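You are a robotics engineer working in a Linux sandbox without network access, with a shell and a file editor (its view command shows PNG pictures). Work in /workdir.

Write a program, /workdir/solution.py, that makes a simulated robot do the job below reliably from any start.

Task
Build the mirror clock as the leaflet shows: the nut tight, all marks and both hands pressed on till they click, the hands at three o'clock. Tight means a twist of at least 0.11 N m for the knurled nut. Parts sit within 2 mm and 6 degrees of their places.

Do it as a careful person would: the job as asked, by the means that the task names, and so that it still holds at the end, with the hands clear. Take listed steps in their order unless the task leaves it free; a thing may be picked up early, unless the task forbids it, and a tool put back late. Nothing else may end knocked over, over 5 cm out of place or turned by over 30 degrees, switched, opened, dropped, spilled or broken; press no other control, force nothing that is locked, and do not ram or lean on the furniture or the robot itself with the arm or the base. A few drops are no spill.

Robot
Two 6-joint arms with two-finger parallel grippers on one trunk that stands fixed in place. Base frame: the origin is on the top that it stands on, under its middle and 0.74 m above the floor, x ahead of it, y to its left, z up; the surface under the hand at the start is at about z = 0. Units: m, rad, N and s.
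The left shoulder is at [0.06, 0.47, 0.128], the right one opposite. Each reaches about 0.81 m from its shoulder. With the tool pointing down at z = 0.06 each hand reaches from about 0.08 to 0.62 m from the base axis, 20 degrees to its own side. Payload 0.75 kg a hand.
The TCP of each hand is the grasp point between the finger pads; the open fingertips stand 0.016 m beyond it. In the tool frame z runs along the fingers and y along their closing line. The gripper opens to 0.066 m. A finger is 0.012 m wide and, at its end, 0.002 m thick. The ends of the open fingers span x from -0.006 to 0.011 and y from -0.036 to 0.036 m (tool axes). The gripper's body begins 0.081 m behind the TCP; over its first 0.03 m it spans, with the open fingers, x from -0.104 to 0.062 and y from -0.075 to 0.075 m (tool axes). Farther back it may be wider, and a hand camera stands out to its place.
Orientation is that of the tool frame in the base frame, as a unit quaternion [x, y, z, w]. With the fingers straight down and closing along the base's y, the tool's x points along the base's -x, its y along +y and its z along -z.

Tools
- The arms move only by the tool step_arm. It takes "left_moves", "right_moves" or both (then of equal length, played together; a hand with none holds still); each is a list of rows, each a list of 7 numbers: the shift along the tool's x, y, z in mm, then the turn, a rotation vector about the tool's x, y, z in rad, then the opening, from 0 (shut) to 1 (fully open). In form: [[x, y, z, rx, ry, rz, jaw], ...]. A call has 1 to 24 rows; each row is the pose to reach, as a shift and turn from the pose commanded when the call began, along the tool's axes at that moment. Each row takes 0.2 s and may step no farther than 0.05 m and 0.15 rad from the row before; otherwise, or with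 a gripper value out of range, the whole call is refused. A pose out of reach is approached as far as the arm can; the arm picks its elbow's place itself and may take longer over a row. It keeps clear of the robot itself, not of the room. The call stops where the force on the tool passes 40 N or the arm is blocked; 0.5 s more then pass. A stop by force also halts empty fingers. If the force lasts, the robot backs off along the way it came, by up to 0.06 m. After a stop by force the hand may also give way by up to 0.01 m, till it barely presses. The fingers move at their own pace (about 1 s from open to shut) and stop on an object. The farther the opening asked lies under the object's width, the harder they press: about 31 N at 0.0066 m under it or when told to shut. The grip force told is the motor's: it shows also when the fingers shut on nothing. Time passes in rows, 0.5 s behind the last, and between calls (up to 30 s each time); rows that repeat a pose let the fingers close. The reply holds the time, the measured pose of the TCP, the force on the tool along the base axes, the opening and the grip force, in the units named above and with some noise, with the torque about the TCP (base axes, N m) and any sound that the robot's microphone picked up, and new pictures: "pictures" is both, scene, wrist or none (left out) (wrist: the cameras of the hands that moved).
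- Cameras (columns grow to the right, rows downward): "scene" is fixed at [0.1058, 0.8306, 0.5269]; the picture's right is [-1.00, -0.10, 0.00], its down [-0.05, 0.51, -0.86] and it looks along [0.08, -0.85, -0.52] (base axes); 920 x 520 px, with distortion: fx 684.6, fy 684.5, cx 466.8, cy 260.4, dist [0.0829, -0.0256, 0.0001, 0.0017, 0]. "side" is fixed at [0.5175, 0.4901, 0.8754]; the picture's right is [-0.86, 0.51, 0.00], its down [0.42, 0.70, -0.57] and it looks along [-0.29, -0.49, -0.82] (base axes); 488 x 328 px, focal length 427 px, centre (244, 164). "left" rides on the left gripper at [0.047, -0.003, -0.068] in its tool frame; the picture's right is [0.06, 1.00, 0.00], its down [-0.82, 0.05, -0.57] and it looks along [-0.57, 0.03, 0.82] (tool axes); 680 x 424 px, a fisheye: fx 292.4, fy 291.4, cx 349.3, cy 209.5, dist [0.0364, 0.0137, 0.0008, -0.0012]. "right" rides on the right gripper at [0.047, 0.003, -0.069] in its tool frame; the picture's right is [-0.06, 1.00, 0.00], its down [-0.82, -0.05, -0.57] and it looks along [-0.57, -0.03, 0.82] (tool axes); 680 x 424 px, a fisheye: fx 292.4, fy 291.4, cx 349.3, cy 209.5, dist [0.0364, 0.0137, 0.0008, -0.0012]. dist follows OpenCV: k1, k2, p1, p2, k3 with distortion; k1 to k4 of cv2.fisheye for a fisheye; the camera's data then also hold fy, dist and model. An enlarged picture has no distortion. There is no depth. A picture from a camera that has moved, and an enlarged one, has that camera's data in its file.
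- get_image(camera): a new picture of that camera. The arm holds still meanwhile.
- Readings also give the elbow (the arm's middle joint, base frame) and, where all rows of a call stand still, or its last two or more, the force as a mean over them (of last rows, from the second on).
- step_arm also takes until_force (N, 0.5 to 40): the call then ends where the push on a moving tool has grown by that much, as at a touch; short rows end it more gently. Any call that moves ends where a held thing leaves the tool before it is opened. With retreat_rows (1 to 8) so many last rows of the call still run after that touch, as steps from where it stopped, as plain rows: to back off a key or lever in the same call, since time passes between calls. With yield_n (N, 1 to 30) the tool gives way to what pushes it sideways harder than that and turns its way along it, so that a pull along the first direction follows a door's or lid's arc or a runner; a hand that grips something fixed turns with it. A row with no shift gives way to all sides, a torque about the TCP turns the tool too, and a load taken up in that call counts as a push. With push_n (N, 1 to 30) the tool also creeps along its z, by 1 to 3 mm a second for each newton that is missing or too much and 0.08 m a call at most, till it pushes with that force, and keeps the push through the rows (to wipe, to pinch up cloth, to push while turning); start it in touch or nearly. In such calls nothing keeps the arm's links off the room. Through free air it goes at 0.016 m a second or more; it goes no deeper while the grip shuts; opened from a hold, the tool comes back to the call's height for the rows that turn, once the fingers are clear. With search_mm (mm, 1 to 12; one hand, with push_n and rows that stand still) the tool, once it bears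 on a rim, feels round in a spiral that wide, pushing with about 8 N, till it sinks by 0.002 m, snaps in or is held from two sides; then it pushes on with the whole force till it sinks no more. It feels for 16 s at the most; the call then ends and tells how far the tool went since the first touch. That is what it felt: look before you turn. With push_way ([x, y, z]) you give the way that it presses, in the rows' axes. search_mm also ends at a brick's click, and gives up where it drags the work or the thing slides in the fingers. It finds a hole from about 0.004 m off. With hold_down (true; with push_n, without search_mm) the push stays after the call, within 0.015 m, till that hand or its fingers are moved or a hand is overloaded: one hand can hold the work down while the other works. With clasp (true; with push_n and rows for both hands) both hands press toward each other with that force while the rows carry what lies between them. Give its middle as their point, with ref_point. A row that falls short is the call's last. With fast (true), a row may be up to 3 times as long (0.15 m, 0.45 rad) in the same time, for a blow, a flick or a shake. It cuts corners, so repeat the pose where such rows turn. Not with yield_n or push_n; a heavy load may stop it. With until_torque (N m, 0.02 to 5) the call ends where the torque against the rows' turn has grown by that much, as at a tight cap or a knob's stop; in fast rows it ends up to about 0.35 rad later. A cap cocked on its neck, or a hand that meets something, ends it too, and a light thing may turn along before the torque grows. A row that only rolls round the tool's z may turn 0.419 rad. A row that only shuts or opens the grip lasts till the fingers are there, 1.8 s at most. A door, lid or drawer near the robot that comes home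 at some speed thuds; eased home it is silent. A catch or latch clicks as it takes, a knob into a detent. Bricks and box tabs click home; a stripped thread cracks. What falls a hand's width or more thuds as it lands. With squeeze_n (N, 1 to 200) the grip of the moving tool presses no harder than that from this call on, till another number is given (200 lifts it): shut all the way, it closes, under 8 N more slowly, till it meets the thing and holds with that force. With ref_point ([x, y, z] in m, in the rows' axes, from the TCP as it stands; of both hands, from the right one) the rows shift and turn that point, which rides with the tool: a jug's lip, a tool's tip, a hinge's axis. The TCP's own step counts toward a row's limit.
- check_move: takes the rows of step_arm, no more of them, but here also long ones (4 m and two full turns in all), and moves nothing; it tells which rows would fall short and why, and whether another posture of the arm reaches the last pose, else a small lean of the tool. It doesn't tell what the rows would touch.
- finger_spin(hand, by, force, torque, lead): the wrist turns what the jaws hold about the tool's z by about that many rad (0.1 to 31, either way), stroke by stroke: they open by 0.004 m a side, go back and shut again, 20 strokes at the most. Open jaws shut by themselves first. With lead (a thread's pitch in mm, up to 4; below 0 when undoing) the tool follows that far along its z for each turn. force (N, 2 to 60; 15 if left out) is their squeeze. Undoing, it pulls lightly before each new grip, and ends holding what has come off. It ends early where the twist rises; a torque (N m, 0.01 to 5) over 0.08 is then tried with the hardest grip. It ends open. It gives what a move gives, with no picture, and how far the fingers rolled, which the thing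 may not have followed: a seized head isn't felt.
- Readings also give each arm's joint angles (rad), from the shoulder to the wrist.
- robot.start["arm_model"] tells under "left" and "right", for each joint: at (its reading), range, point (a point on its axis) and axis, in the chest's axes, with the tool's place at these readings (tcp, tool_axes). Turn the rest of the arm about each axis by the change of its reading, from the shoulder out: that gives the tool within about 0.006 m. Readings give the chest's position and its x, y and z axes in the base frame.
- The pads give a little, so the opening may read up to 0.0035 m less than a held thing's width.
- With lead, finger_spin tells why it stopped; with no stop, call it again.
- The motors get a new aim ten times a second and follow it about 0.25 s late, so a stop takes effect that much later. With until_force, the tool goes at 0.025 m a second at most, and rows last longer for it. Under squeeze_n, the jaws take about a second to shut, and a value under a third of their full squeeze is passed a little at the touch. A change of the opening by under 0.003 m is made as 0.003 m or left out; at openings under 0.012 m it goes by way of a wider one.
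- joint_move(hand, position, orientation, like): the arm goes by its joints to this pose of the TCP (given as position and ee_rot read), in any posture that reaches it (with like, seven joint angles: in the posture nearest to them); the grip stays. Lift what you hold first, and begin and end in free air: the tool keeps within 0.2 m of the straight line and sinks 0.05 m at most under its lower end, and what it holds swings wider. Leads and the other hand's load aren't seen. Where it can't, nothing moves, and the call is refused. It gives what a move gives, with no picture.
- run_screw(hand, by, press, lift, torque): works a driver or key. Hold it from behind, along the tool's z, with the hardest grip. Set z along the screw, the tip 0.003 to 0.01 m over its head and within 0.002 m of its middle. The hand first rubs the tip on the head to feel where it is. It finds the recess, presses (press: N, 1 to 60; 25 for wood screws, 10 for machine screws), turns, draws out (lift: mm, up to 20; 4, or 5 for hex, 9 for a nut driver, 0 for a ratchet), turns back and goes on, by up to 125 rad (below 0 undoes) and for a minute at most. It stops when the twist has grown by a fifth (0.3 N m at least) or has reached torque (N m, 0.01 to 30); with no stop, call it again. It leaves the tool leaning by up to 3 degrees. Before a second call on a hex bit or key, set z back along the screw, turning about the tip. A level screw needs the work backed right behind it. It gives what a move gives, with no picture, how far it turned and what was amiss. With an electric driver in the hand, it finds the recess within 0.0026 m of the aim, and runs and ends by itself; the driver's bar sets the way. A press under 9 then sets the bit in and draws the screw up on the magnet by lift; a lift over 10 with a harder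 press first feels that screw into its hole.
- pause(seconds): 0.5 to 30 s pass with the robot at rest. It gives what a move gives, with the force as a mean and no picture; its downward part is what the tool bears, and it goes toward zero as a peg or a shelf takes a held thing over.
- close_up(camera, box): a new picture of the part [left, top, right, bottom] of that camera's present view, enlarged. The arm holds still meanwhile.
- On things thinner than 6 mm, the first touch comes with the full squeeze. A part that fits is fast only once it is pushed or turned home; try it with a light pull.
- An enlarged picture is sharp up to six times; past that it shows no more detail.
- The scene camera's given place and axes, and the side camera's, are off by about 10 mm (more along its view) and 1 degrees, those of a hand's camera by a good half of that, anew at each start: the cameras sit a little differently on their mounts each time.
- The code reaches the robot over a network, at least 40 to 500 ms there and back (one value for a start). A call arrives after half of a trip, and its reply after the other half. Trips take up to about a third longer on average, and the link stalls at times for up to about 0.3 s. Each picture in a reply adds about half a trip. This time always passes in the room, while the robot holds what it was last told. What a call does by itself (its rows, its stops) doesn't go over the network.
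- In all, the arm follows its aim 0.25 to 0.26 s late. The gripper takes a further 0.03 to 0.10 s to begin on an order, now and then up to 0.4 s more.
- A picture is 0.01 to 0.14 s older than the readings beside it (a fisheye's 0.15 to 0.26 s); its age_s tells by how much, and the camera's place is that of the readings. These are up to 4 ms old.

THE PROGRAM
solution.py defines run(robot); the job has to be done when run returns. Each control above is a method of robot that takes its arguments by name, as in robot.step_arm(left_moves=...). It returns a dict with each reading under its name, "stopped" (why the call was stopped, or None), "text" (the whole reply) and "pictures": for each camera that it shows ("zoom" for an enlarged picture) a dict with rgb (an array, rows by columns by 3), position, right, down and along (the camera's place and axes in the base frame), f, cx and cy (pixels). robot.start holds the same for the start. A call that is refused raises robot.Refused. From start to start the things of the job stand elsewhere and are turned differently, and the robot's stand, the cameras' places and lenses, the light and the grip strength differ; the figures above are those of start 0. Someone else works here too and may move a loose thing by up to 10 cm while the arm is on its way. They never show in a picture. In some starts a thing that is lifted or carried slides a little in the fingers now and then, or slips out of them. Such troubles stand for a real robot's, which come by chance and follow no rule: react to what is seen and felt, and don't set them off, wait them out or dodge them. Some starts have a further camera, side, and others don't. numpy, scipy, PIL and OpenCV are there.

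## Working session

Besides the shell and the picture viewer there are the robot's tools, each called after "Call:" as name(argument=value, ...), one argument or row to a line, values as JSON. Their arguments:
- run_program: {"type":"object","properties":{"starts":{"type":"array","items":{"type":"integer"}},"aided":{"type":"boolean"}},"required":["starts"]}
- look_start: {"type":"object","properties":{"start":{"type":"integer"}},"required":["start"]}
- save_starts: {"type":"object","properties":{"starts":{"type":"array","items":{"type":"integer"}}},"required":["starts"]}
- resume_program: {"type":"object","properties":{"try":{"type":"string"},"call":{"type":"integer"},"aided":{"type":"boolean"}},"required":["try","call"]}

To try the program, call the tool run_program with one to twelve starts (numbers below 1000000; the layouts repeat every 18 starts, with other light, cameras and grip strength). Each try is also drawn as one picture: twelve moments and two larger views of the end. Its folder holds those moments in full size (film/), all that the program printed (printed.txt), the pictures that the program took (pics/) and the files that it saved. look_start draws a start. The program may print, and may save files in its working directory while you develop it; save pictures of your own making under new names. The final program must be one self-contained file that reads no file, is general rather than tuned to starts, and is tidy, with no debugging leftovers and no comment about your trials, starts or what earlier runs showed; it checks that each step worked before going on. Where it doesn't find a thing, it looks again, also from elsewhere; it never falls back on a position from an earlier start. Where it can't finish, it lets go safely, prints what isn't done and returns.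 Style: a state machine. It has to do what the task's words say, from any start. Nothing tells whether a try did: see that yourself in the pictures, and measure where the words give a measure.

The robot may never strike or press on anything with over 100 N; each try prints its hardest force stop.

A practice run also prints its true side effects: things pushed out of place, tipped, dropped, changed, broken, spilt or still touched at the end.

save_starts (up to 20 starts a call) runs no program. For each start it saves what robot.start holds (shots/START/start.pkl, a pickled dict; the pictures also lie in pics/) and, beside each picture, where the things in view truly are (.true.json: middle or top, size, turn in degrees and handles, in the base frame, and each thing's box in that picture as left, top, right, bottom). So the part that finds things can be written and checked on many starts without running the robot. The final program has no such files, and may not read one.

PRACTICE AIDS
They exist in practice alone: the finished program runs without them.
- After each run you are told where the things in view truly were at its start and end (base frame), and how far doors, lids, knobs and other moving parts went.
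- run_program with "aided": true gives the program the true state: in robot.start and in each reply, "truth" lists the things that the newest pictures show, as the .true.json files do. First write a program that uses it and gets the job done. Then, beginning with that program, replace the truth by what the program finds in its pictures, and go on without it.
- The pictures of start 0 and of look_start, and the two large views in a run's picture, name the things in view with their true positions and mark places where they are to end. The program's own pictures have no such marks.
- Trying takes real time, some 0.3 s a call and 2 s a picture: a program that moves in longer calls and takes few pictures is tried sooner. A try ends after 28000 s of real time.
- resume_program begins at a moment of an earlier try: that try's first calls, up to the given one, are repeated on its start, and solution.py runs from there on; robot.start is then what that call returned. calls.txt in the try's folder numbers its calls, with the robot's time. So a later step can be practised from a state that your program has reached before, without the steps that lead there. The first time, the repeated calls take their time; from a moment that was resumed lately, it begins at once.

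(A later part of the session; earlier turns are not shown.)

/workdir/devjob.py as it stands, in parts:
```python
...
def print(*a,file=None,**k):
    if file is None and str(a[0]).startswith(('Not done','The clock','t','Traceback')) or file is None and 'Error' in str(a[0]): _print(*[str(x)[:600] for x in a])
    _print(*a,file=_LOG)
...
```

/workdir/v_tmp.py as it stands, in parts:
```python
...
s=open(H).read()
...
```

```bash
cd /workdir && cat > /tmp/h2.py <<'E'
import re,glob,numpy as np
for f in sorted(glob.glob('runs/02[3-8]_*/log.txt')+glob.glob('runs/038_*/log.txt')):
    L=open(f).read().split('\n'); held=None; meas=None
    for i,l in enumerate(L):
        if l.startswith('held'): held=l
        if l.startswith('measure'): meas=l
        m=re.match(r'== insert . (hour|minute)',l)
        if m:
            j=i+1; catches=0; tu=''; 
            while j<len(L) and not L[j].startswith('=='):
                catches+= L[j].startswith('   bear 1 ')
                if L[j].startswith('dial'): d=np.array(eval(L[j][5:L[j].index(']')+1]))
                mm=re.match(r'measure \w+ hand s(\S+) (\[.*?\]) t(\S+) y(\S+)',L[j])
                if mm:
                    p=np.array(eval(mm.group(2)))-d-[0,0,21 if m.group(1)=='hour' else 31.5]
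                    tu=f"s{mm.group(1)} xy{np.hypot(*p[:2]):.1f} z{p[2]:.1f} t{mm.group(3)}"
                if L[j].startswith('!!'): tu+=' TROUBLE'
                j+=1
            res=next((x[7:] for x in L[j:j+14] if x.startswith('seated')),'')
            go=eval(meas[meas.index('guess-off')+10:])[:3]
            print(f[5:16],m.group(1)[0],held[5:].replace(', ',','),'go',str(go).replace(', ',','),'c',catches,'|',tu,'|',res.replace(', ',','))
E
python3 /tmp/h2.py > /tmp/h2.txt; grep ' m \[' /tmp/h2.txt | cut -c1-150; echo; grep ' h \[' /tmp/h2.txt | cut -c1-150
```

```text
023_start48 m [-0.2,-0.1,-5.5] t5.3 y-1.0 go [1.0,-0.1,-2.3] c 3 | s0.87 xy0.6 z0.5 t1.8 | [-0.4,0.1,-0.4] t1.3 y0.3
023_start49 m [-0.0,0.4,-5.0] t0.4 y0.1 go [-0.1,0.4,-1.0] c 0 | s0.86 xy0.3 z-0.2 t1.4 | [-0.3,0.2,-0.1] t0.6 y0.4
023_start50 m [0.5,0.1,-3.7] t9.6 y-179.5 go [0.3,-0.1,0.3] c 0 | s0.90 xy0.4 z1.1 t0.4 | [-0.3,0.2,-0.2] t0.5 y-0.2
023_start51 m [1.0,-0.2,-4.2] t5.1 y179.9 go [0.3,-0.1,1.0] c 0 | s0.82 xy0.4 z0.9 t1.3 | [-0.3,0.1,-0.1] t0.7 y-0.3
023_start52 m [-1.7,-0.2,-4.6] t0.7 y0.6 go [-0.9,-0.2,-0.8] c 1 | s0.86 xy0.5 z0.7 t1.3 | [-0.3,0.2,-0.0] t0.7 y0.2
023_start53 m [-0.6,-0.1,-4.9] t1.1 y178.7 go [-0.6,0.1,-1.7] c 1 | s0.86 xy0.6 z0.7 t2.0 | [-0.3,0.2,-0.3] t0.6 y0.3
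023_start54 m [-1.1,0.3,-4.0] t9.4 y-167.8 go [0.0,-0.2,0.3] c 1 | s0.88 xy0.9 z2.4 t2.7 | [-0.4,0.2,-0.2] t0.7 y0.7
023_start55 m [0.2,0.3,-5.6] t3.1 y-179.3 go [-0.1,-0.3,-1.9] c 0 | s0.85 xy0.6 z1.9 t2.7 | [-0.3,0.1,1.6] t1.8 y-0.6
023_start56 m [-0.3,0.4,-3.1] t1.1 y-1.5 go [1.3,0.4,-1.0] c 0 | s0.85 xy0.5 z-0.6 t1.3 | [-0.3,0.2,-0.2] t0.5 y0.1
023_start57 m [-0.1,0.3,-8.6] t0.3 y178.4 go [-1.3,-0.3,-2.7] c 0 | s0.84 xy0.9 z-0.9 t1.1 | [-0.2,0.2,-0.3] t0.5 y0.5
023_start58 m [0.6,0.2,-5.0] t0.9 y-0.3 go [0.6,0.2,-1.5] c 0 | s0.87 xy0.1 z1.3 t0.4 | [-0.2,0.3,0.1] t0.6 y0.2
023_start59 m [1.5,0.2,-5.0] t13.6 y179.6 go [0.1,-0.2,-1.0] c 0 | s0.85 xy0.4 z-0.8 t0.7 | [-0.4,0.1,-0.3] t0.9 y-0.1
025_start12 m [0.2,-0.1,-5.2] t0.9 y0.6 go [0.8,-0.1,-1.7] c 0 | s0.82 xy0.3 z1.3 t2.0 | 
025_start42 m [0.0,0.3,-5.7] t6.9 y-153.8 go [0.3,-0.3,0.7] c 0 | s0.83 xy0.4 z1.4 t2.1 | 
025_start46 m [0.8,-0.2,-6.0] t1.4 y-0.8 go [-0.7,-0.2,-2.0] c 0 | s0.84 xy0.6 z1.6 t2.7 | 
025_start49 m [2.1,0.3,-4.8] t0.5 y0.3 go [1.1,0.3,-2.1] c 1 | s0.84 xy0.4 z1.4 t2.7 | 
025_start55 m [1.5,0.4,-5.6] t1.0 y-0.2 go [1.4,0.4,-1.0] c 0 | s0.79 xy0.4 z1.3 t1.9 | 
025_start64 m [1.7,0.4,-4.5] t1.0 y0.7 go [1.3,0.4,-1.2] c 1 | s0.81 xy0.4 z1.6 t2.4 | 
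026_start12 m [-0.1,-0.1,-4.8] t0.4 y1.1 go [0.7,-0.1,-1.6] c 4 | s0.88 xy0.4 z0.8 t3.3 | [-0.5,0.2,1.6] t2.3 y8.8
026_start12 m [0.1,-0.4,-4.9] t3.9 y-0.1 go [-0.1,-0.4,-0.2] c 0 | s0.90 xy0.3 z0.8 t0.6 | [-0.3,0.1,1.5] t1.8 y-0.4
026_start40 m [0.7,0.5,-3.7] t0.8 y-0.3 go [0.9,0.5,-0.7] c 0 | s0.87 xy0.2 z0.6 t0.7 | [-0.4,0.2,1.4] t2.8 y-3.1
026_start40 m [-0.4,0.3,-4.2] t1.5 y0.9 go [0.4,0.3,1.1] c 0 | s0.86 xy0.2 z0.4 t1.9 | [-0.3,0.1,1.4] t2.5 y21.6
026_start40 m [-1.5,0.1,-4.9] t1.7 y-0.5 go [0.9,0.1,-1.7] c 1 | s0.85 xy0.2 z2.5 t0.7 | [-0.4,0.3,1.4] t2.4 y-3.2
026_start40 m [0.7,-0.1,-3.1] t3.3 y-1.2 go [0.6,-0.1,-0.1] c 1 | s0.87 xy0.2 z0.7 t0.4 | [-0.2,0.3,-0.1] t0.4 y-0.1
026_start41 m [1.4,-0.1,-4.2] t10.7 y0.0 go [3.0,-0.1,-2.7] c 1 | s0.88 xy0.8 z-0.1 t0.7 | [-0.1,0.2,-0.5] t0.2 y-0.4
026_start42 m [0.6,0.1,-5.3] t8.4 y-179.1 go [-1.9,-0.1,-1.8] c 0 | s0.91 xy0.4 z1.0 t2.5 | [-0.5,0.2,1.5] t3.0 y6.4
026_start42 m [-2.9,0.0,-5.7] t13.5 y4.7 go [1.3,0.0,-1.7] c 0 | s0.88 xy0.6 z0.2 t2.5 | [-0.5,0.2,1.7] t2.3 y17.5
026_start42 m [-0.2,0.3,-5.7] t2.2 y-0.6 go [0.2,0.1,-0.1] c 3 | s0.86 xy0.7 z0.1 t1.0 | [-0.5,0.2,1.4] t2.7 y2.1
026_start43 m [1.2,-0.1,-4.8] t1.8 y-1.2 go [0.3,-0.1,-1.6] c 0 | s0.86 xy0.1 z1.6 t1.0 | [-0.3,0.2,-0.3] t0.9 y0.2
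026_start46 m [-0.1,0.2,-6.1] t1.0 y-0.5 go [-0.8,0.2,-2.2] c 0 | s0.91 xy0.2 z0.7 t0.3 | [-0.5,0.3,1.6] t2.7 y-1.5
026_start49 m [1.8,0.4,-3.7] t1.2 y-0.0 go [1.7,0.4,-1.7] c 0 | s0.83 xy0.3 z1.5 t0.3 | [-0.2,0.2,-0.7] t0.3 y-0.1
026_start64 m [2.5,0.6,-5.7] t0.7 y-1.3 go [1.5,0.6,-1.4] c 0 | s0.88 xy0.1 z1.2 t0.5 | [-0.3,0.2,-0.3] t0.8 y-0.3
027_start49 m [1.0,0.4,-4.5] t1.1 y-1.6 go [1.2,0.4,-2.0] c 0 | s0.85 xy0.4 z-0.4 t1.1 | [-0.3,0.2,1.4] t1.9 y-4.5
027_start49 m [0.3,0.1,-3.1] t1.5 y-0.8 go [0.1,0.1,0.2] c 0 | s0.84 xy0.1 z-0.1 t0.3 | [-0.4,0.3,1.5] t2.4 y-2.0
027_start50 m [-0.0,0.2,-4.1] t10.7 y-0.8 go [1.0,0.2,-1.6] c 0 | s0.82 xy0.7 z-1.1 t0.4 | [-0.4,0.2,1.2] t2.4 y-1.6
027_start52 m [0.6,-0.4,-5.7] t2.5 y-0.6 go [0.5,-0.4,-2.6] c 1 | s0.89 xy0.4 z0.6 t0.5 | [-0.2,0.3,-0.5] t0.3 y-0.2
027_start55 m [1.0,0.2,-5.3] t0.9 y-0.3 go [1.7,0.2,-1.3] c 0 | s0.88 xy0.7 z1.0 t0.5 | [-0.4,0.1,1.5] t1.9 y-1.6
027_start58 m [0.5,-0.0,-5.6] t2.0 y0.3 go [1.1,-0.0,-1.5] c 2 | s0.84 xy0.2 z2.2 t0.1 | [-0.5,0.3,1.7] t2.6 y-0.2
028_start61 m [0.7,0.3,-4.2] t1.6 y0.9 go [-0.2,0.1,0.4] c 0 | s0.86 xy0.6 z-1.1 t1.2 | [-0.4,0.2,1.5] t2.9 y-1.7
028_start64 m [-0.7,0.8,-4.5] t5.4 y1.7 go [-0.1,0.2,0.1] c 2 | s0.88 xy0.8 z-0.5 t0.4 | [0.2,-0.1,1.1] t1.2 y0.1
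028_start65 m [0.5,0.4,-3.6] t1.0 y1.2 go [0.3,0.4,-0.5] c 1 | s0.86 xy0.2 z0.2 t0.9 | [-0.4,0.2,1.6] t2.8 y1.6
028_start66 m [0.9,-0.1,-1.9] t0.6 y-2.3 go [-0.6,0.0,1.6] c 1 | s0.86 xy0.6 z-1.0 t2.2 | [-0.3,0.2,1.8] t1.8 y-2.3
028_start67 m [1.1,0.1,-4.2] t1.1 y-1.0 go [-1.0,0.1,-0.4] c 0 | s0.88 xy0.1 z0.5 t0.5 | [-0.4,0.2,1.2] t1.9 y-1.5
038_start72 m [0.9,0.1,-4.8] t1.3 y-0.2 go [1.2,0.1,-2.0] c 1 | s0.83 xy0.4 z-1.2 t0.3 | [-0.4,0.3,1.7] t2.7 y-1.2
038_start73 m [1.4,0.3,-3.5] t1.8 y-2.1 go [1.3,0.3,-0.8] c 0 | s0.81 xy0.2 z2.1 t0.3 | [-0.4,0.2,1.6] t2.0 y-3.0
038_start73 m [0.6,-0.1,-4.1] t3.0 y-0.6 go [0.7,-0.1,-0.6] c 1 | s0.85 xy0.1 z0.8 t1.1 | [-0.4,0.2,1.4] t1.9 y-2.7
038_start73 m [1.2,-0.1,-5.1] t4.1 y-0.1 go [0.7,-0.1,-0.4] c 1 | s0.87 xy0.1 z0.7 t1.6 | [-0.3,0.2,1.8] t2.0 y-2.6
038_start73 m [-0.0,0.1,-3.0] t4.7 y0.3 go [0.7,0.1,-0.6] c 0 | s0.84 xy0.1 z1.9 t1.0 | [-0.4,0.2,1.4] t2.0 y-1.3
038_start74 m [-1.3,-0.0,-3.1] t0.9 y-1.6 go [0.3,-0.0,-0.8] c 0 | s0.84 xy0.1 z0.6 t0.8 | [-0.5,0.3,1.7] t3.0 y-1.5
038_start75 m [2.0,0.3,-3.6] t1.2 y-0.5 go [1.0,0.3,-1.3] c 0 | s0.86 xy0.1 z0.5 t0.1 | [-0.4,0.2,1.7] t2.2 y-2.2
038_start76 m [0.2,-0.0,-5.2] t0.9 y-5.3 go [-0.1,-0.0,-1.8] c 1 | s0.90 xy0.1 z2.0 t0.8 | [-0.4,0.2,1.6] t2.3 y-3.1
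038_start76 m [1.3,0.1,-1.3] t3.3 y5.1 go [0.1,0.0,0.2] c 1 | s0.86 xy0.1 z2.0 t0.5 | [-0.5,0.3,1.6] t3.1 y4.2
038_start76 m [0.8,-0.5,-5.1] t4.9 y-0.6 go [0.6,-0.5,-0.0] c 0 | s0.89 xy0.1 z0.3 t1.2 | [-0.4,0.3,1.7] t2.3 y-2.5
038_start77 m [-1.2,-0.3,-6.6] t10.6 y-0.2 go [0.3,-0.3,-1.7] c 1 | s0.80 xy0.1 z-0.1 t1.8 | [-0.4,0.2,1.2] t2.5 y-2.7
038_start77 m [-3.0,-0.1,-3.8] t17.8 y5.4 go [-0.0,0.0,-0.1] c 2 | s0.83 xy0.2 z3.0 t1.0 | [-0.5,0.2,1.2] t2.9 y0.5
038_start78 m [0.9,-0.2,-6.2] t11.2 y-178.5 go [-2.7,0.2,-3.2] c 5 | s0.83 xy0.6 z3.0 t14.4 | None
038_start79 m [2.4,-0.3,-5.4] t3.1 y0.7 go [1.4,-0.3,-2.9] c 0 | s0.89 xy0.6 z-0.6 t0.9 | [-0.5,0.3,1.6] t2.4 y0.0
038_start80 m [-0.2,0.6,-4.1] t10.8 y-0.3 go [1.2,0.6,-1.8] c 0 | s0.82 xy0.7 z-0.9 t1.3 | [-0.4,0.2,1.1] t2.6 y-1.5
038_start81 m [-0.9,0.1,-6.5] t10.4 y0.2 go [0.5,0.1,-2.4] c 2 | s0.85 xy0.7 z-0.5 t0.9 | [-0.4,0.2,1.1] t1.9 y-4.1
038_start81 m [-1.5,-0.1,-3.3] t15.4 y-1.3 go [-0.5,-0.1,0.4] c 1 | s0.83 xy0.8 z-0.8 t1.0 | [-0.3,0.2,1.3] t1.7 y-5.4
038_start81 m [-2.2,0.0,-4.9] t11.6 y-0.4 go [0.4,0.0,-0.9] c 0 | s0.84 xy0.2 z2.1 t0.2 | [-0.5,0.2,1.4] t2.5 y-3.0
038_start81 m [-1.9,0.2,2.2] t18.9 y17.0 go [-1.1,0.8,1.2] c 5 | s0.79 xy1.9 z2.4 t0.5 | [-0.4,0.2,1.2] t2.7 y0.4
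038_start83 m [0.9,0.1,-5.8] t0.9 y0.2 go [0.5,0.1,-2.0] c 1 | s0.82 xy0.1 z2.0 t0.4 | [-0.2,0.4,-0.7] t0.6 y0.1
038_start88 m [0.7,0.0,-5.5] t0.3 y0.5 go [1.4,0.0,-2.2] c 1 | s0.76 xy0.5 z0.5 t1.3 | [-0.7,-0.0,2.3] t3.3 y-1.2

023_start48 h [0.8,-0.0,-3.7] t0.2 y-1.1 go [0.2,-0.0,-1.6] c 0 | s0.79 xy0.8 z1.8 t0.2 | [-0.5,0.4,3.0] t1.0 y-0.1
023_start49 h [-1.5,0.5,-3.7] t16.3 y0.5 go [0.8,0.5,-0.9] c 1 | s0.82 xy1.7 z3.7 t1.9 | [-0.3,0.1,1.4] t0.1 y0.4
023_start50 h [1.8,0.1,-3.5] t0.6 y0.2 go [1.4,0.1,-0.5] c 0 | s0.81 xy0.5 z1.9 t0.7 | [-0.6,-0.1,3.0] t1.4 y0.4
023_start51 h [0.7,0.5,-1.5] t0.3 y-1.3 go [1.2,0.5,0.1] c 0 | s0.79 xy0.9 z1.8 t0.2 | [-0.3,-0.1,1.7] t0.1 y0.2
023_start52 h [0.6,-0.0,-5.1] t5.8 y-1.7 go [0.7,-0.0,-0.7] c 0 | s0.77 xy1.5 z2.5 t0.7 | [-0.2,0.1,0.2] t0.3 y-0.1
023_start53 h [0.2,0.2,-4.0] t0.3 y1.0 go [0.6,0.2,-0.5] c 1 | s0.78 xy0.3 z1.5 t0.7 | [-0.5,-0.1,2.8] t1.2 y0.7
023_start54 h [-1.3,0.2,-2.8] t2.8 y178.7 go [0.1,-0.2,-0.6] c 0 | s0.72 xy1.0 z1.6 t3.4 | [-0.1,-0.4,0.9] t0.8 y-0.3
023_start55 h [-1.3,0.3,-4.1] t0.8 y0.3 go [0.9,0.3,-0.6] c 0 | s0.81 xy0.7 z1.0 t0.2 | [-0.4,0.0,0.8] t1.0 y0.2
023_start56 h [-0.5,0.2,-4.5] t0.7 y-1.7 go [0.4,0.2,-0.7] c 0 | s0.79 xy0.7 z1.2 t0.6 | [-0.4,0.0,0.9] t0.9 y0.1
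023_start57 h [-1.3,0.5,-3.5] t2.8 y-178.4 go [-0.1,-0.5,0.1] c 0 | s0.72 xy1.2 z3.5 t5.0 | [-0.3,0.2,0.5] t0.4 y0.7
023_start58 h [-1.6,0.2,-5.2] t11.4 y-0.9 go [0.4,0.2,-0.8] c 0 | s0.80 xy1.3 z2.7 t1.0 | [-0.3,0.1,0.2] t0.3 y0.0
023_start59 h [0.7,0.2,-4.1] t0.7 y-0.7 go [-0.1,0.2,-1.0] c 0 | s0.80 xy0.9 z2.2 t1.0 | [-0.3,-0.2,1.9] t0.6 y-1.0
025_start12 h [2.8,0.3,-2.9] t0.4 y-0.3 go [1.8,0.3,0.3] c 0 | s0.80 xy0.8 z1.9 t0.7 | [-0.5,0.1,1.1] t0.9 y-0.1
025_start42 h [-1.3,0.4,-3.0] t11.9 y-1.8 go [-0.8,0.4,-0.3] c 0 | s0.76 xy1.7 z2.4 t0.8 | [-0.4,0.3,1.0] t0.1 y-0.4
025_start46 h [2.7,0.1,-3.1] t0.3 y-0.3 go [1.5,0.1,0.2] c 0 | s0.77 xy0.4 z1.8 t0.6 | [-0.6,0.3,2.5] t1.0 y0.2
025_start49 h [1.1,0.4,-2.6] t16.2 y1.4 go [0.9,0.4,-0.7] c 0 | s0.84 xy0.8 z2.3 t0.5 | [-0.4,0.2,2.0] t0.4 y0.0
025_start55 h [-0.3,0.5,-3.1] t0.9 y1.0 go [-0.0,0.5,0.0] c 0 | s0.81 xy0.7 z2.1 t2.1 | [-0.5,0.1,1.2] t0.9 y0.4
025_start64 h [-1.0,0.4,-2.6] t0.7 y-0.2 go [-1.2,0.4,-0.4] c 0 | s0.76 xy0.6 z0.9 t0.6 | [-0.5,0.1,1.1] t0.9 y-0.2
026_start12 h [2.0,0.3,-2.8] t0.8 y-0.3 go [1.6,0.3,0.2] c 0 | s0.81 xy0.3 z1.7 t0.6 | [-0.5,0.1,1.0] t0.9 y0.2
026_start40 h [-2.7,0.2,-4.6] t11.3 y1.4 go [-0.8,0.2,-0.9] c 0 | s0.81 xy0.6 z1.9 t0.7 | [-0.3,0.0,0.2] t0.4 y-0.1
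026_start41 h [0.5,0.7,-5.0] t0.3 y3.0 go [-0.2,0.7,-1.3] c 0 | s0.79 xy0.8 z2.4 t1.2 | [-0.6,0.1,1.2] t0.8 y0.4
026_start42 h [-1.1,0.5,-2.9] t11.8 y-1.5 go [-0.1,0.5,-0.3] c 0 | s0.75 xy1.2 z2.5 t0.8 | [-0.4,0.3,1.5] t0.3 y-0.3
026_start43 h [-2.0,0.3,-3.5] t1.0 y-0.4 go [-0.2,0.3,0.1] c 0 | s0.79 xy0.6 z0.8 t0.6 | [-0.6,0.1,1.4] t1.0 y0.3
026_start46 h [2.5,0.1,-3.2] t0.5 y-0.9 go [1.5,0.1,0.1] c 0 | s0.78 xy0.6 z1.8 t0.6 | [-0.6,0.2,2.5] t1.0 y-0.2
026_start49 h [-3.2,0.5,-4.8] t17.0 y0.6 go [1.7,0.5,-0.4] c 1 | s0.72 xy1.3 z2.4 t1.4 | [-0.4,0.2,1.7] t0.2 y0.5
026_start64 h [-0.6,0.4,-2.1] t1.1 y-1.1 go [-1.9,0.4,0.3] c 0 | s0.74 xy0.5 z1.3 t0.5 | [-0.6,0.1,1.2] t1.0 y-0.4
027_start49 h [-2.0,0.4,-5.0] t17.2 y-0.5 go [0.6,0.4,-0.5] c 0 | s0.79 xy0.9 z2.2 t0.7 | [-0.3,0.1,1.8] t0.4 y-0.1
027_start50 h [-0.0,-0.1,-3.9] t0.3 y0.7 go [0.7,-0.1,-1.0] c 0 | s0.78 xy0.6 z1.3 t0.7 | [-0.4,0.1,2.8] t1.1 y0.3
027_start51 h [-2.9,0.7,-4.1] t11.8 y0.9 go [0.3,0.7,-0.9] c 0 | s0.78 xy1.3 z3.1 t0.7 | [-0.3,-0.0,1.7] t0.6 y0.0
027_start52 h [1.1,-0.1,-3.0] t0.3 y-0.1 go [1.1,-0.1,-1.0] c 0 |  | [-0.6,0.2,1.4] t1.1 y0.1
027_start54 h [0.0,0.2,-3.3] t1.7 y-165.2 go [-0.1,-0.1,-0.2] c 1 | s0.77 xy0.8 z2.7 t3.6 | [-0.3,0.1,0.3] t0.2 y1.8
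027_start55 h [0.9,0.5,-4.0] t0.7 y0.4 go [0.3,0.5,0.9] c 0 | s0.80 xy0.7 z2.1 t0.8 | [-0.5,0.1,1.2] t0.9 y0.1
027_start58 h [-4.1,0.1,-3.8] t12.1 y-1.8 go [1.3,0.1,-0.8] c 0 | s0.76 xy1.2 z2.1 t2.5 | [-0.3,0.2,0.9] t0.2 y-8.2
027_start58 h [-0.8,0.1,-4.1] t16.7 y3.3 go [0.2,0.1,-0.2] c 0 | s0.77 xy1.5 z2.1 t2.7 | [-0.3,0.0,1.4] t0.3 y8.7
027_start58 h [-1.6,-0.0,-3.6] t17.0 y0.3 go [1.3,-0.0,-1.2] c 0 | s0.82 xy1.0 z2.0 t1.4 | [-0.2,-0.1,1.2] t0.1 y2.2
028_start61 h [-4.7,0.3,-5.7] t0.2 y25.9 go [0.1,-0.0,-0.2] c 0 | s0.77 xy0.8 z2.6 t1.5 | [-0.4,-0.1,2.3] t0.9 y-0.6
028_start64 h [1.2,0.5,-5.3] t0.2 y2.9 go [0.5,0.5,-0.8] c 0 | s0.79 xy0.6 z1.6 t0.8 | [-0.1,-0.6,2.3] t1.6 y-0.1
028_start65 h [1.0,0.2,-4.0] t0.3 y-0.2 go [-0.1,0.2,-0.8] c 0 | s0.76 xy0.4 z2.2 t1.2 | [-0.2,-0.5,2.3] t1.4 y-1.7
028_start66 h [0.7,0.1,-3.1] t0.8 y-3.4 go [-0.4,0.1,-1.0] c 0 | s0.80 xy0.3 z2.2 t1.1 | [0.1,-0.5,1.8] t1.4 y-0.5
028_start67 h [0.1,0.0,-2.5] t12.2 y-25.3 go [-0.3,-0.2,-0.1] c 1 | s0.71 xy1.3 z2.0 t1.4 | [-0.2,0.1,0.8] t0.4 y0.6
```

```bash
cd /workdir && sed -n 1,208p src/g_plan.py
```

```text
# ---------------------------------------------------------------- planning

VIEW = pose(p=[-0.012, 0, 0.05])  # from a grasp to where the hand looks at it
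TALL = 1.0
LEANS = np.array([pose(rot_y(a)) for a in np.linspace(-0.6, 0.6, 13)])
YAWS = np.array([pose(rot_z(a)) for a in np.arange(24) * np.pi / 12])
CRUISE, OVER_FOOT = 0.09, 0.14  # the least height of a longer move, and of any move near the arm's foot
SPARE = 0.013  # by how much the fingers open beyond a part


def hand_points(opening):
    """Points on the gripper in the hand frame; all but the fingers' are set low to leave them more room."""
    fingers = [lattice([-0.0065 - 0.3 * z, 0.0055 + 0.2 * z],
                       np.outer([-1, 1], [opening / 2, min(opening / 2 + 0.002 + 0.5 * z, 0.075)]).ravel(), [z])
               for z in (0, 0.005, 0.01, 0.018, 0.028, 0.04, 0.055)]
    rail = lattice([-0.03, 0, 0.03], np.linspace(-0.078, 0.078, 7), [0.075])
    bracket = lattice(np.linspace(0.03, 0.11, 4), [-0.03, 0, 0.03], [0.088, 0.14])
    camera = lattice([-0.065, -0.045, -0.025], [-0.025, 0, 0.025], [0.062])
    return np.concatenate([*fingers, rail, bracket, camera, ring(0.035, 0, 8) + WRIST])


class Relief:
    """A height map of what stands on the table, made of convex shapes: each is some points and its top."""

    STEP, CORNER, SHAPE = 0.002, np.array([-0.3, -0.8]), (800, 550)
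    TIGHT, WIDE = 0.002, 0.012

    def __init__(self, shapes):
        heights = np.zeros(self.SHAPE, np.float32)
        for points, top in sorted(shapes, key=lambda shape: shape[1]):
            cv2.fillConvexPoly(heights, cv2.convexHull(self.cells(points)), float(top))
        self.maps = {margin: cv2.dilate(heights, cv2.getStructuringElement(cv2.MORPH_ELLIPSE, (size, size)))
                     for margin in (self.TIGHT, self.WIDE) for size in [2 * round(margin / self.STEP) + 1]}

    def cells(self, points):
        cells = np.round((points[..., :2] - self.CORNER) / self.STEP)
        return np.clip(cells, 0, np.array(self.SHAPE[::-1]) - 1).astype(np.int32)

    def rise(self, points, margin):
        """How far each set of points has to rise to clear all low things, and whether a tall one is in its way."""
        cells = self.cells(points)
        heights = self.maps[margin][cells[..., 1], cells[..., 0]]
        return (np.where(heights < TALL, heights, 0) - points[..., 2]).max(-1), (heights >= TALL).any(-1)

    def crowding(self, arm, hands, points):
        """The cost of how near to other things the hand, with these points, and the forearm come in each pose."""
        wrist = (hands[:, :3, :3] @ WRIST + hands[:, :3, 3])[:, None]
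        back = (arm.chain.shoulder - wrist) * [1, 1, 0]
        along = wrist + np.linspace(0, 1, 10)[:, None] * (back - 0.12 * unit(back))
        aside = 0.035 * np.cross(UP, unit(back))
        points = np.concatenate([points @ np.swapaxes(hands[:, :3, :3], 1, 2) + hands[:, None, :3, 3],
                                 along + aside, along - aside], 1)
        (tight, blocked), (wide, close) = self.rise(points, self.TIGHT), self.rise(points, self.WIDE)
        return np.where(blocked, np.inf, (tight > 0) * (40 + 2000 * tight) + 3 * (wide > 0) + 5 * close)

    def cost(self, arm, hands, points, steepest=np.pi):
        """How awkward and how crowded each hand pose is; infinite where it cannot be had or leans more than `steepest`."""
        wrist = hands[..., :3, :3] @ WRIST + hands[..., :3, 3] - arm.chain.shoulder
        reach = np.linalg.norm(wrist + 0.03 * UP, axis=-1)
        tilt = np.arccos(np.clip(hands[..., 2, 2], -1, 1))
        heading = wrap(np.arctan2(hands[..., 1, 0], hands[..., 0, 0]) - np.arctan2(wrist[..., 1], wrist[..., 0]))
        costs = (tilt / 0.3) ** 2 + (heading / 1.5) ** 2 + (np.maximum(reach - 0.55, 0) / 0.025) ** 2
        possible = (reach < REACH) & (np.abs(heading) < 2.85) & (tilt < steepest)
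        costs[possible] += self.crowding(arm, hands[possible], points) + cramping(arm, hands[possible], points)
        return np.where(possible, costs, np.inf)


def cramping(arm, hands, points):
    """The cost of how near the hand, with these points, comes to the room that the robot keeps round the arm's foot."""
    points = points @ np.swapaxes(hands[:, :3, :3], 1, 2) + hands[:, None, :3, 3]
    room = np.interp(points[..., 2], [0, 0.115, 0.145], [0.1, 0.088, 0.05])
    depth = (room - np.linalg.norm(points[..., :2] - arm.chain.shoulder[:2], axis=-1)).max(-1, initial=-1)
    return np.where(depth < 0.028, (np.maximum(depth + 0.02, 0) / 0.006) ** 2, np.inf)


def cheapest(arm, hands, costs, opening, approach=()):
    """The index of the cheapest hand pose that the arm can take, by way of the approach's poses from it; or None."""
    for k in np.argsort(costs)[:min(60, np.isfinite(costs).sum())]:
        if arm.can_take([*(hands[k] @ T for T in approach), hands[k]], opening):
            return k
    return None


def plan_view(arm, relief, point, dislike):
    """A pose from which the hand looks at the point; dislike(rays) is the cost of the directions toward the camera."""
    hands = (pose(p=point) @ YAWS[:, None] @ LEANS[::2] @ VIEW).reshape(-1, 4, 4)
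    hands, extra = np.r_[hands, hands @ pose(p=[-0.012, 0, 0.05])], np.repeat([0, 8], len(hands))
    rays = unit((hands @ arm.mount)[:, :3, 3] - point)
    k = cheapest(arm, hands, relief.cost(arm, hands, hand_points(FULL_OPENING)) + dislike(rays) + extra, FULL_OPENING)
    if k is None:
        raise Trouble('no pose to look from')
    return hands[k]


def grasps(arm, kind, part, floor):
    """Hand poses that take the part, the width between the fingers in each, and the cost of how poorly each holds it."""
    depth = 0.004 if kind.is_mark else 0.003
    ways = [(turn[:3, 1], [0, 0, kind.tips + depth], kind.width, 0) for turn in kind.turns]
    if kind.is_hand:
        ways.append((-ways[0][0], *ways[0][1:3], 8))  # with its blade toward the camera, it is seen and held less well
    if kind.is_mark:
        ways += [(sense * UP, kind.middle, kind.height, 0) for sense in (-1, 1)]
    if kind.is_mark or kind is NUT:  # close by the arm's foot, there may be only one way to get at it
        outward, aside = rot_z(arm.chain.bearing(part[:3, 3])).T[:2] @ part[:3, :3]
        ways += [(aside, kind.middle + shift * outward, np.ptp(kind.corners @ aside), 15 + 5000 * shift) for shift in (0.003, 0.006)]
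    tips = lattice([-0.005, 0.005], [-(kind.width + SPARE) / 2, (kind.width + SPARE) / 2], [0])
    hands, widths, costs = [], [], []
    for axis, point, width, cost in ways:
        across = part[:3, :3] @ axis
        if abs(across[2]) < 0.45:
            up = unit(UP - across[2] * across)
            leaning = pose(np.c_[np.cross(across, up), across, up], apply(part, point)) @ LEANS @ pose(p=-depth * UP)
            lift = np.maximum(floor + 0.0025 - (leaning[:, 2, :3] @ tips.T).min(1) - leaning[:, 2, 3], 0) / leaning[:, 2, 2]
            leaning[:, :3, 3] += lift[:, None] * leaning[:, :3, 2]
            hands.append(leaning)
            widths += [width] * len(lift)
            costs.append(cost + (lift / 0.0015) ** 2 + (across[2] / 0.12) ** 2)
    if not hands:
        raise Trouble(f'the {kind.name} lies so that it cannot be taken')
    return np.concatenate(hands), np.array(widths), np.concatenate(costs)


def seating(arm, relief, kind, seat, helds):
    """For each way of holding the part and each of its turns: the hand pose that seats it, and its cost."""
    hands = seat @ kind.turns @ inv(helds)[:, None]
    return hands, relief.cost(arm, lifted(hands, 0.003), hand_points(kind.width + SPARE), 0.42)


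def landing(kind, helds):
    """For each way of holding the part and each lean of the hand: the cost of how it lands when it is let go."""
    tilt = np.arccos(np.clip((LEANS @ helds[:, None])[..., 2, 2], -1, 1))
    lying = np.where((np.abs(tilt - np.pi / 2) < 0.42) & kind.is_mark, 30 + ((tilt - np.pi / 2) / 0.2) ** 2, np.inf)
    return np.where(tilt < 0.65, (tilt / 0.22) ** 2, lying)


def plan_grasp(arm, relief, kind, part, seat, shunned):
    """The hand pose that takes the part so that it can be seated, or else set down well; the width it takes, and its cost."""
    foot = foot_of(kind, part)
    on_edge = 0.1 < tilt_of(part) < 1.2 and foot < MAT_Z / 2
    hands, widths, costs = grasps(arm, kind, part, foot + on_edge * (MAT_Z - 0.001))
    helds = inv(hands) @ part
    direct = seating(arm, relief, kind, seat, helds)[1].min(1)
    indirect = 12 + (landing(kind, helds) + (np.arccos(LEANS[:, 2, 2]) / 0.3) ** 2).min(1)
    costs += (relief.cost(arm, hands, hand_points(kind.width + SPARE)) + np.minimum(direct, indirect)
              + relief.crowding(arm, hands @ VIEW, hand_points(FULL_OPENING)))
    if kind is ROSETTE:
        costs += (helds[:, 0, 2] / 0.1) ** 2
    for hand in shunned:
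        costs += 15 * (np.einsum('kij,ij->k', hands[:, :3, :3], hand[:3, :3]) > 1 + 2 * np.cos(0.35))
    k = cheapest(arm, hands, costs, kind.width + SPARE, [VIEW])
    return (None, None, np.inf) if k is None else (hands[k], widths[k], costs[k])


def plan_seating(arm, relief, kind, seat, held, inertia):
    """The hand pose in which the held part sits at its seat, or None; inertia is the cost of turning the hand for it."""
    hands, costs = (x[0] for x in seating(arm, relief, kind, seat, held[None]))
    k = cheapest(arm, hands, costs + inertia * np.linalg.norm(hands[:, :3, :3] - arm.hand[:3, :3], axis=(1, 2)), arm.width)
    return None if k is None else hands[k]


def plan_spot(arm, relief, kind, held, dial, next_arm):
    """A hand pose in which the held part rests on the dial's free face, where the next arm can take it."""
    parts = LEANS @ held
    leans = LEANS.copy()
    leans[:, :2, 3] = -(parts[:, :3, :3] @ kind.middle + parts[:, :3, 3])[:, :2]
    leans[:, 2, 3] = [-foot_of(kind, part) for part in parts]
    spots = np.array([pose(p=p) for p in apply(dial, np.r_[ring(0.046, 0, 12), ring(0.058, 0, 12)])])
    hands = spots[:, None, None] @ YAWS[:, None] @ leans
    far = np.array([max(next_arm.chain.span(spot[:3, 3]) - 0.45, 0) / 0.04 for spot in spots])
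    points = np.r_[hand_points(arm.width + SPARE), apply(held, kind.cloud)]
    costs = relief.cost(arm, lifted(hands, 0.002), points) + landing(kind, held[None])[0] + far[:, None, None] ** 2
    hands = hands.reshape(-1, 4, 4)
    k = cheapest(arm, hands, costs.ravel() + 0.1 * np.linalg.norm(hands[:, :3, :3] - arm.hand[:3, :3], axis=(1, 2)), arm.width)
    if k is None:
        raise Trouble(f'no place to set the {kind.name} down')
    return hands[k]


def plan_path(arm, relief, goal, points):
    """Poses by which the hand, with these points, gets to the goal: over low things, and round tall ones."""
    chain, start = arm.chain, arm.hand
    if near(start, goal, 0.008, 0.15):
        return []
    free = [*(chain.shoulder + rot_z(-0.75 * arm.sign) @ [0.3, 0, 0])[:2], 0.1]
    turned_to = [pose(rot_z(chain.bearing(free) - chain.bearing(T[:3, 3])) @ T[:3, :3], free) for T in (start, goal)]
    best = None
    for stops in ([], turned_to[1:], turned_to[:1], turned_to):
        poses = [start]
        for a, b in zip([start, *stops], [*stops, goal]):
            count = 1 + int(max(norm(a[:3, 3] - b[:3, 3]) / 0.025, abs(chain.heading(a) - chain.heading(b)) / 0.13))
            poses += [chain.between(a, b, (k + 1) / count) for k in range(count)]
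        crowding = relief.crowding(arm, lifted(np.array(poses), 0.5), points)
        faults = np.minimum(crowding / 50, 2).sum() + 0.5 * len(stops)
        if best is None or faults < best[0]:
            best = faults, poses
        if faults < 0.5:
            break
    poses = best[1]
    for spread in (True, False):
        needs = np.array([max(T[2, 3] + max(relief.rise(apply(T, points), relief.WIDE)[0] + 0.01, 0),
                              OVER_FOOT * (chain.span(T[:3, 3]) < NEAR_FOOT)) for T in poses])
        if spread:
            needs = np.max([needs, np.r_[needs[1:], 0], np.r_[0, needs[:-1]]], 0).clip(CRUISE * (not near(start, goal, 0.08, np.pi)))
        heights = np.minimum(np.maximum.accumulate(needs), np.maximum.accumulate(needs[::-1])[::-1])
        poses = [chain.within_reach(lifted(T, z - T[2, 3])) for T, z in zip(poses, heights)]
    return [T for T in poses if arm.posture(T) is not None]
```

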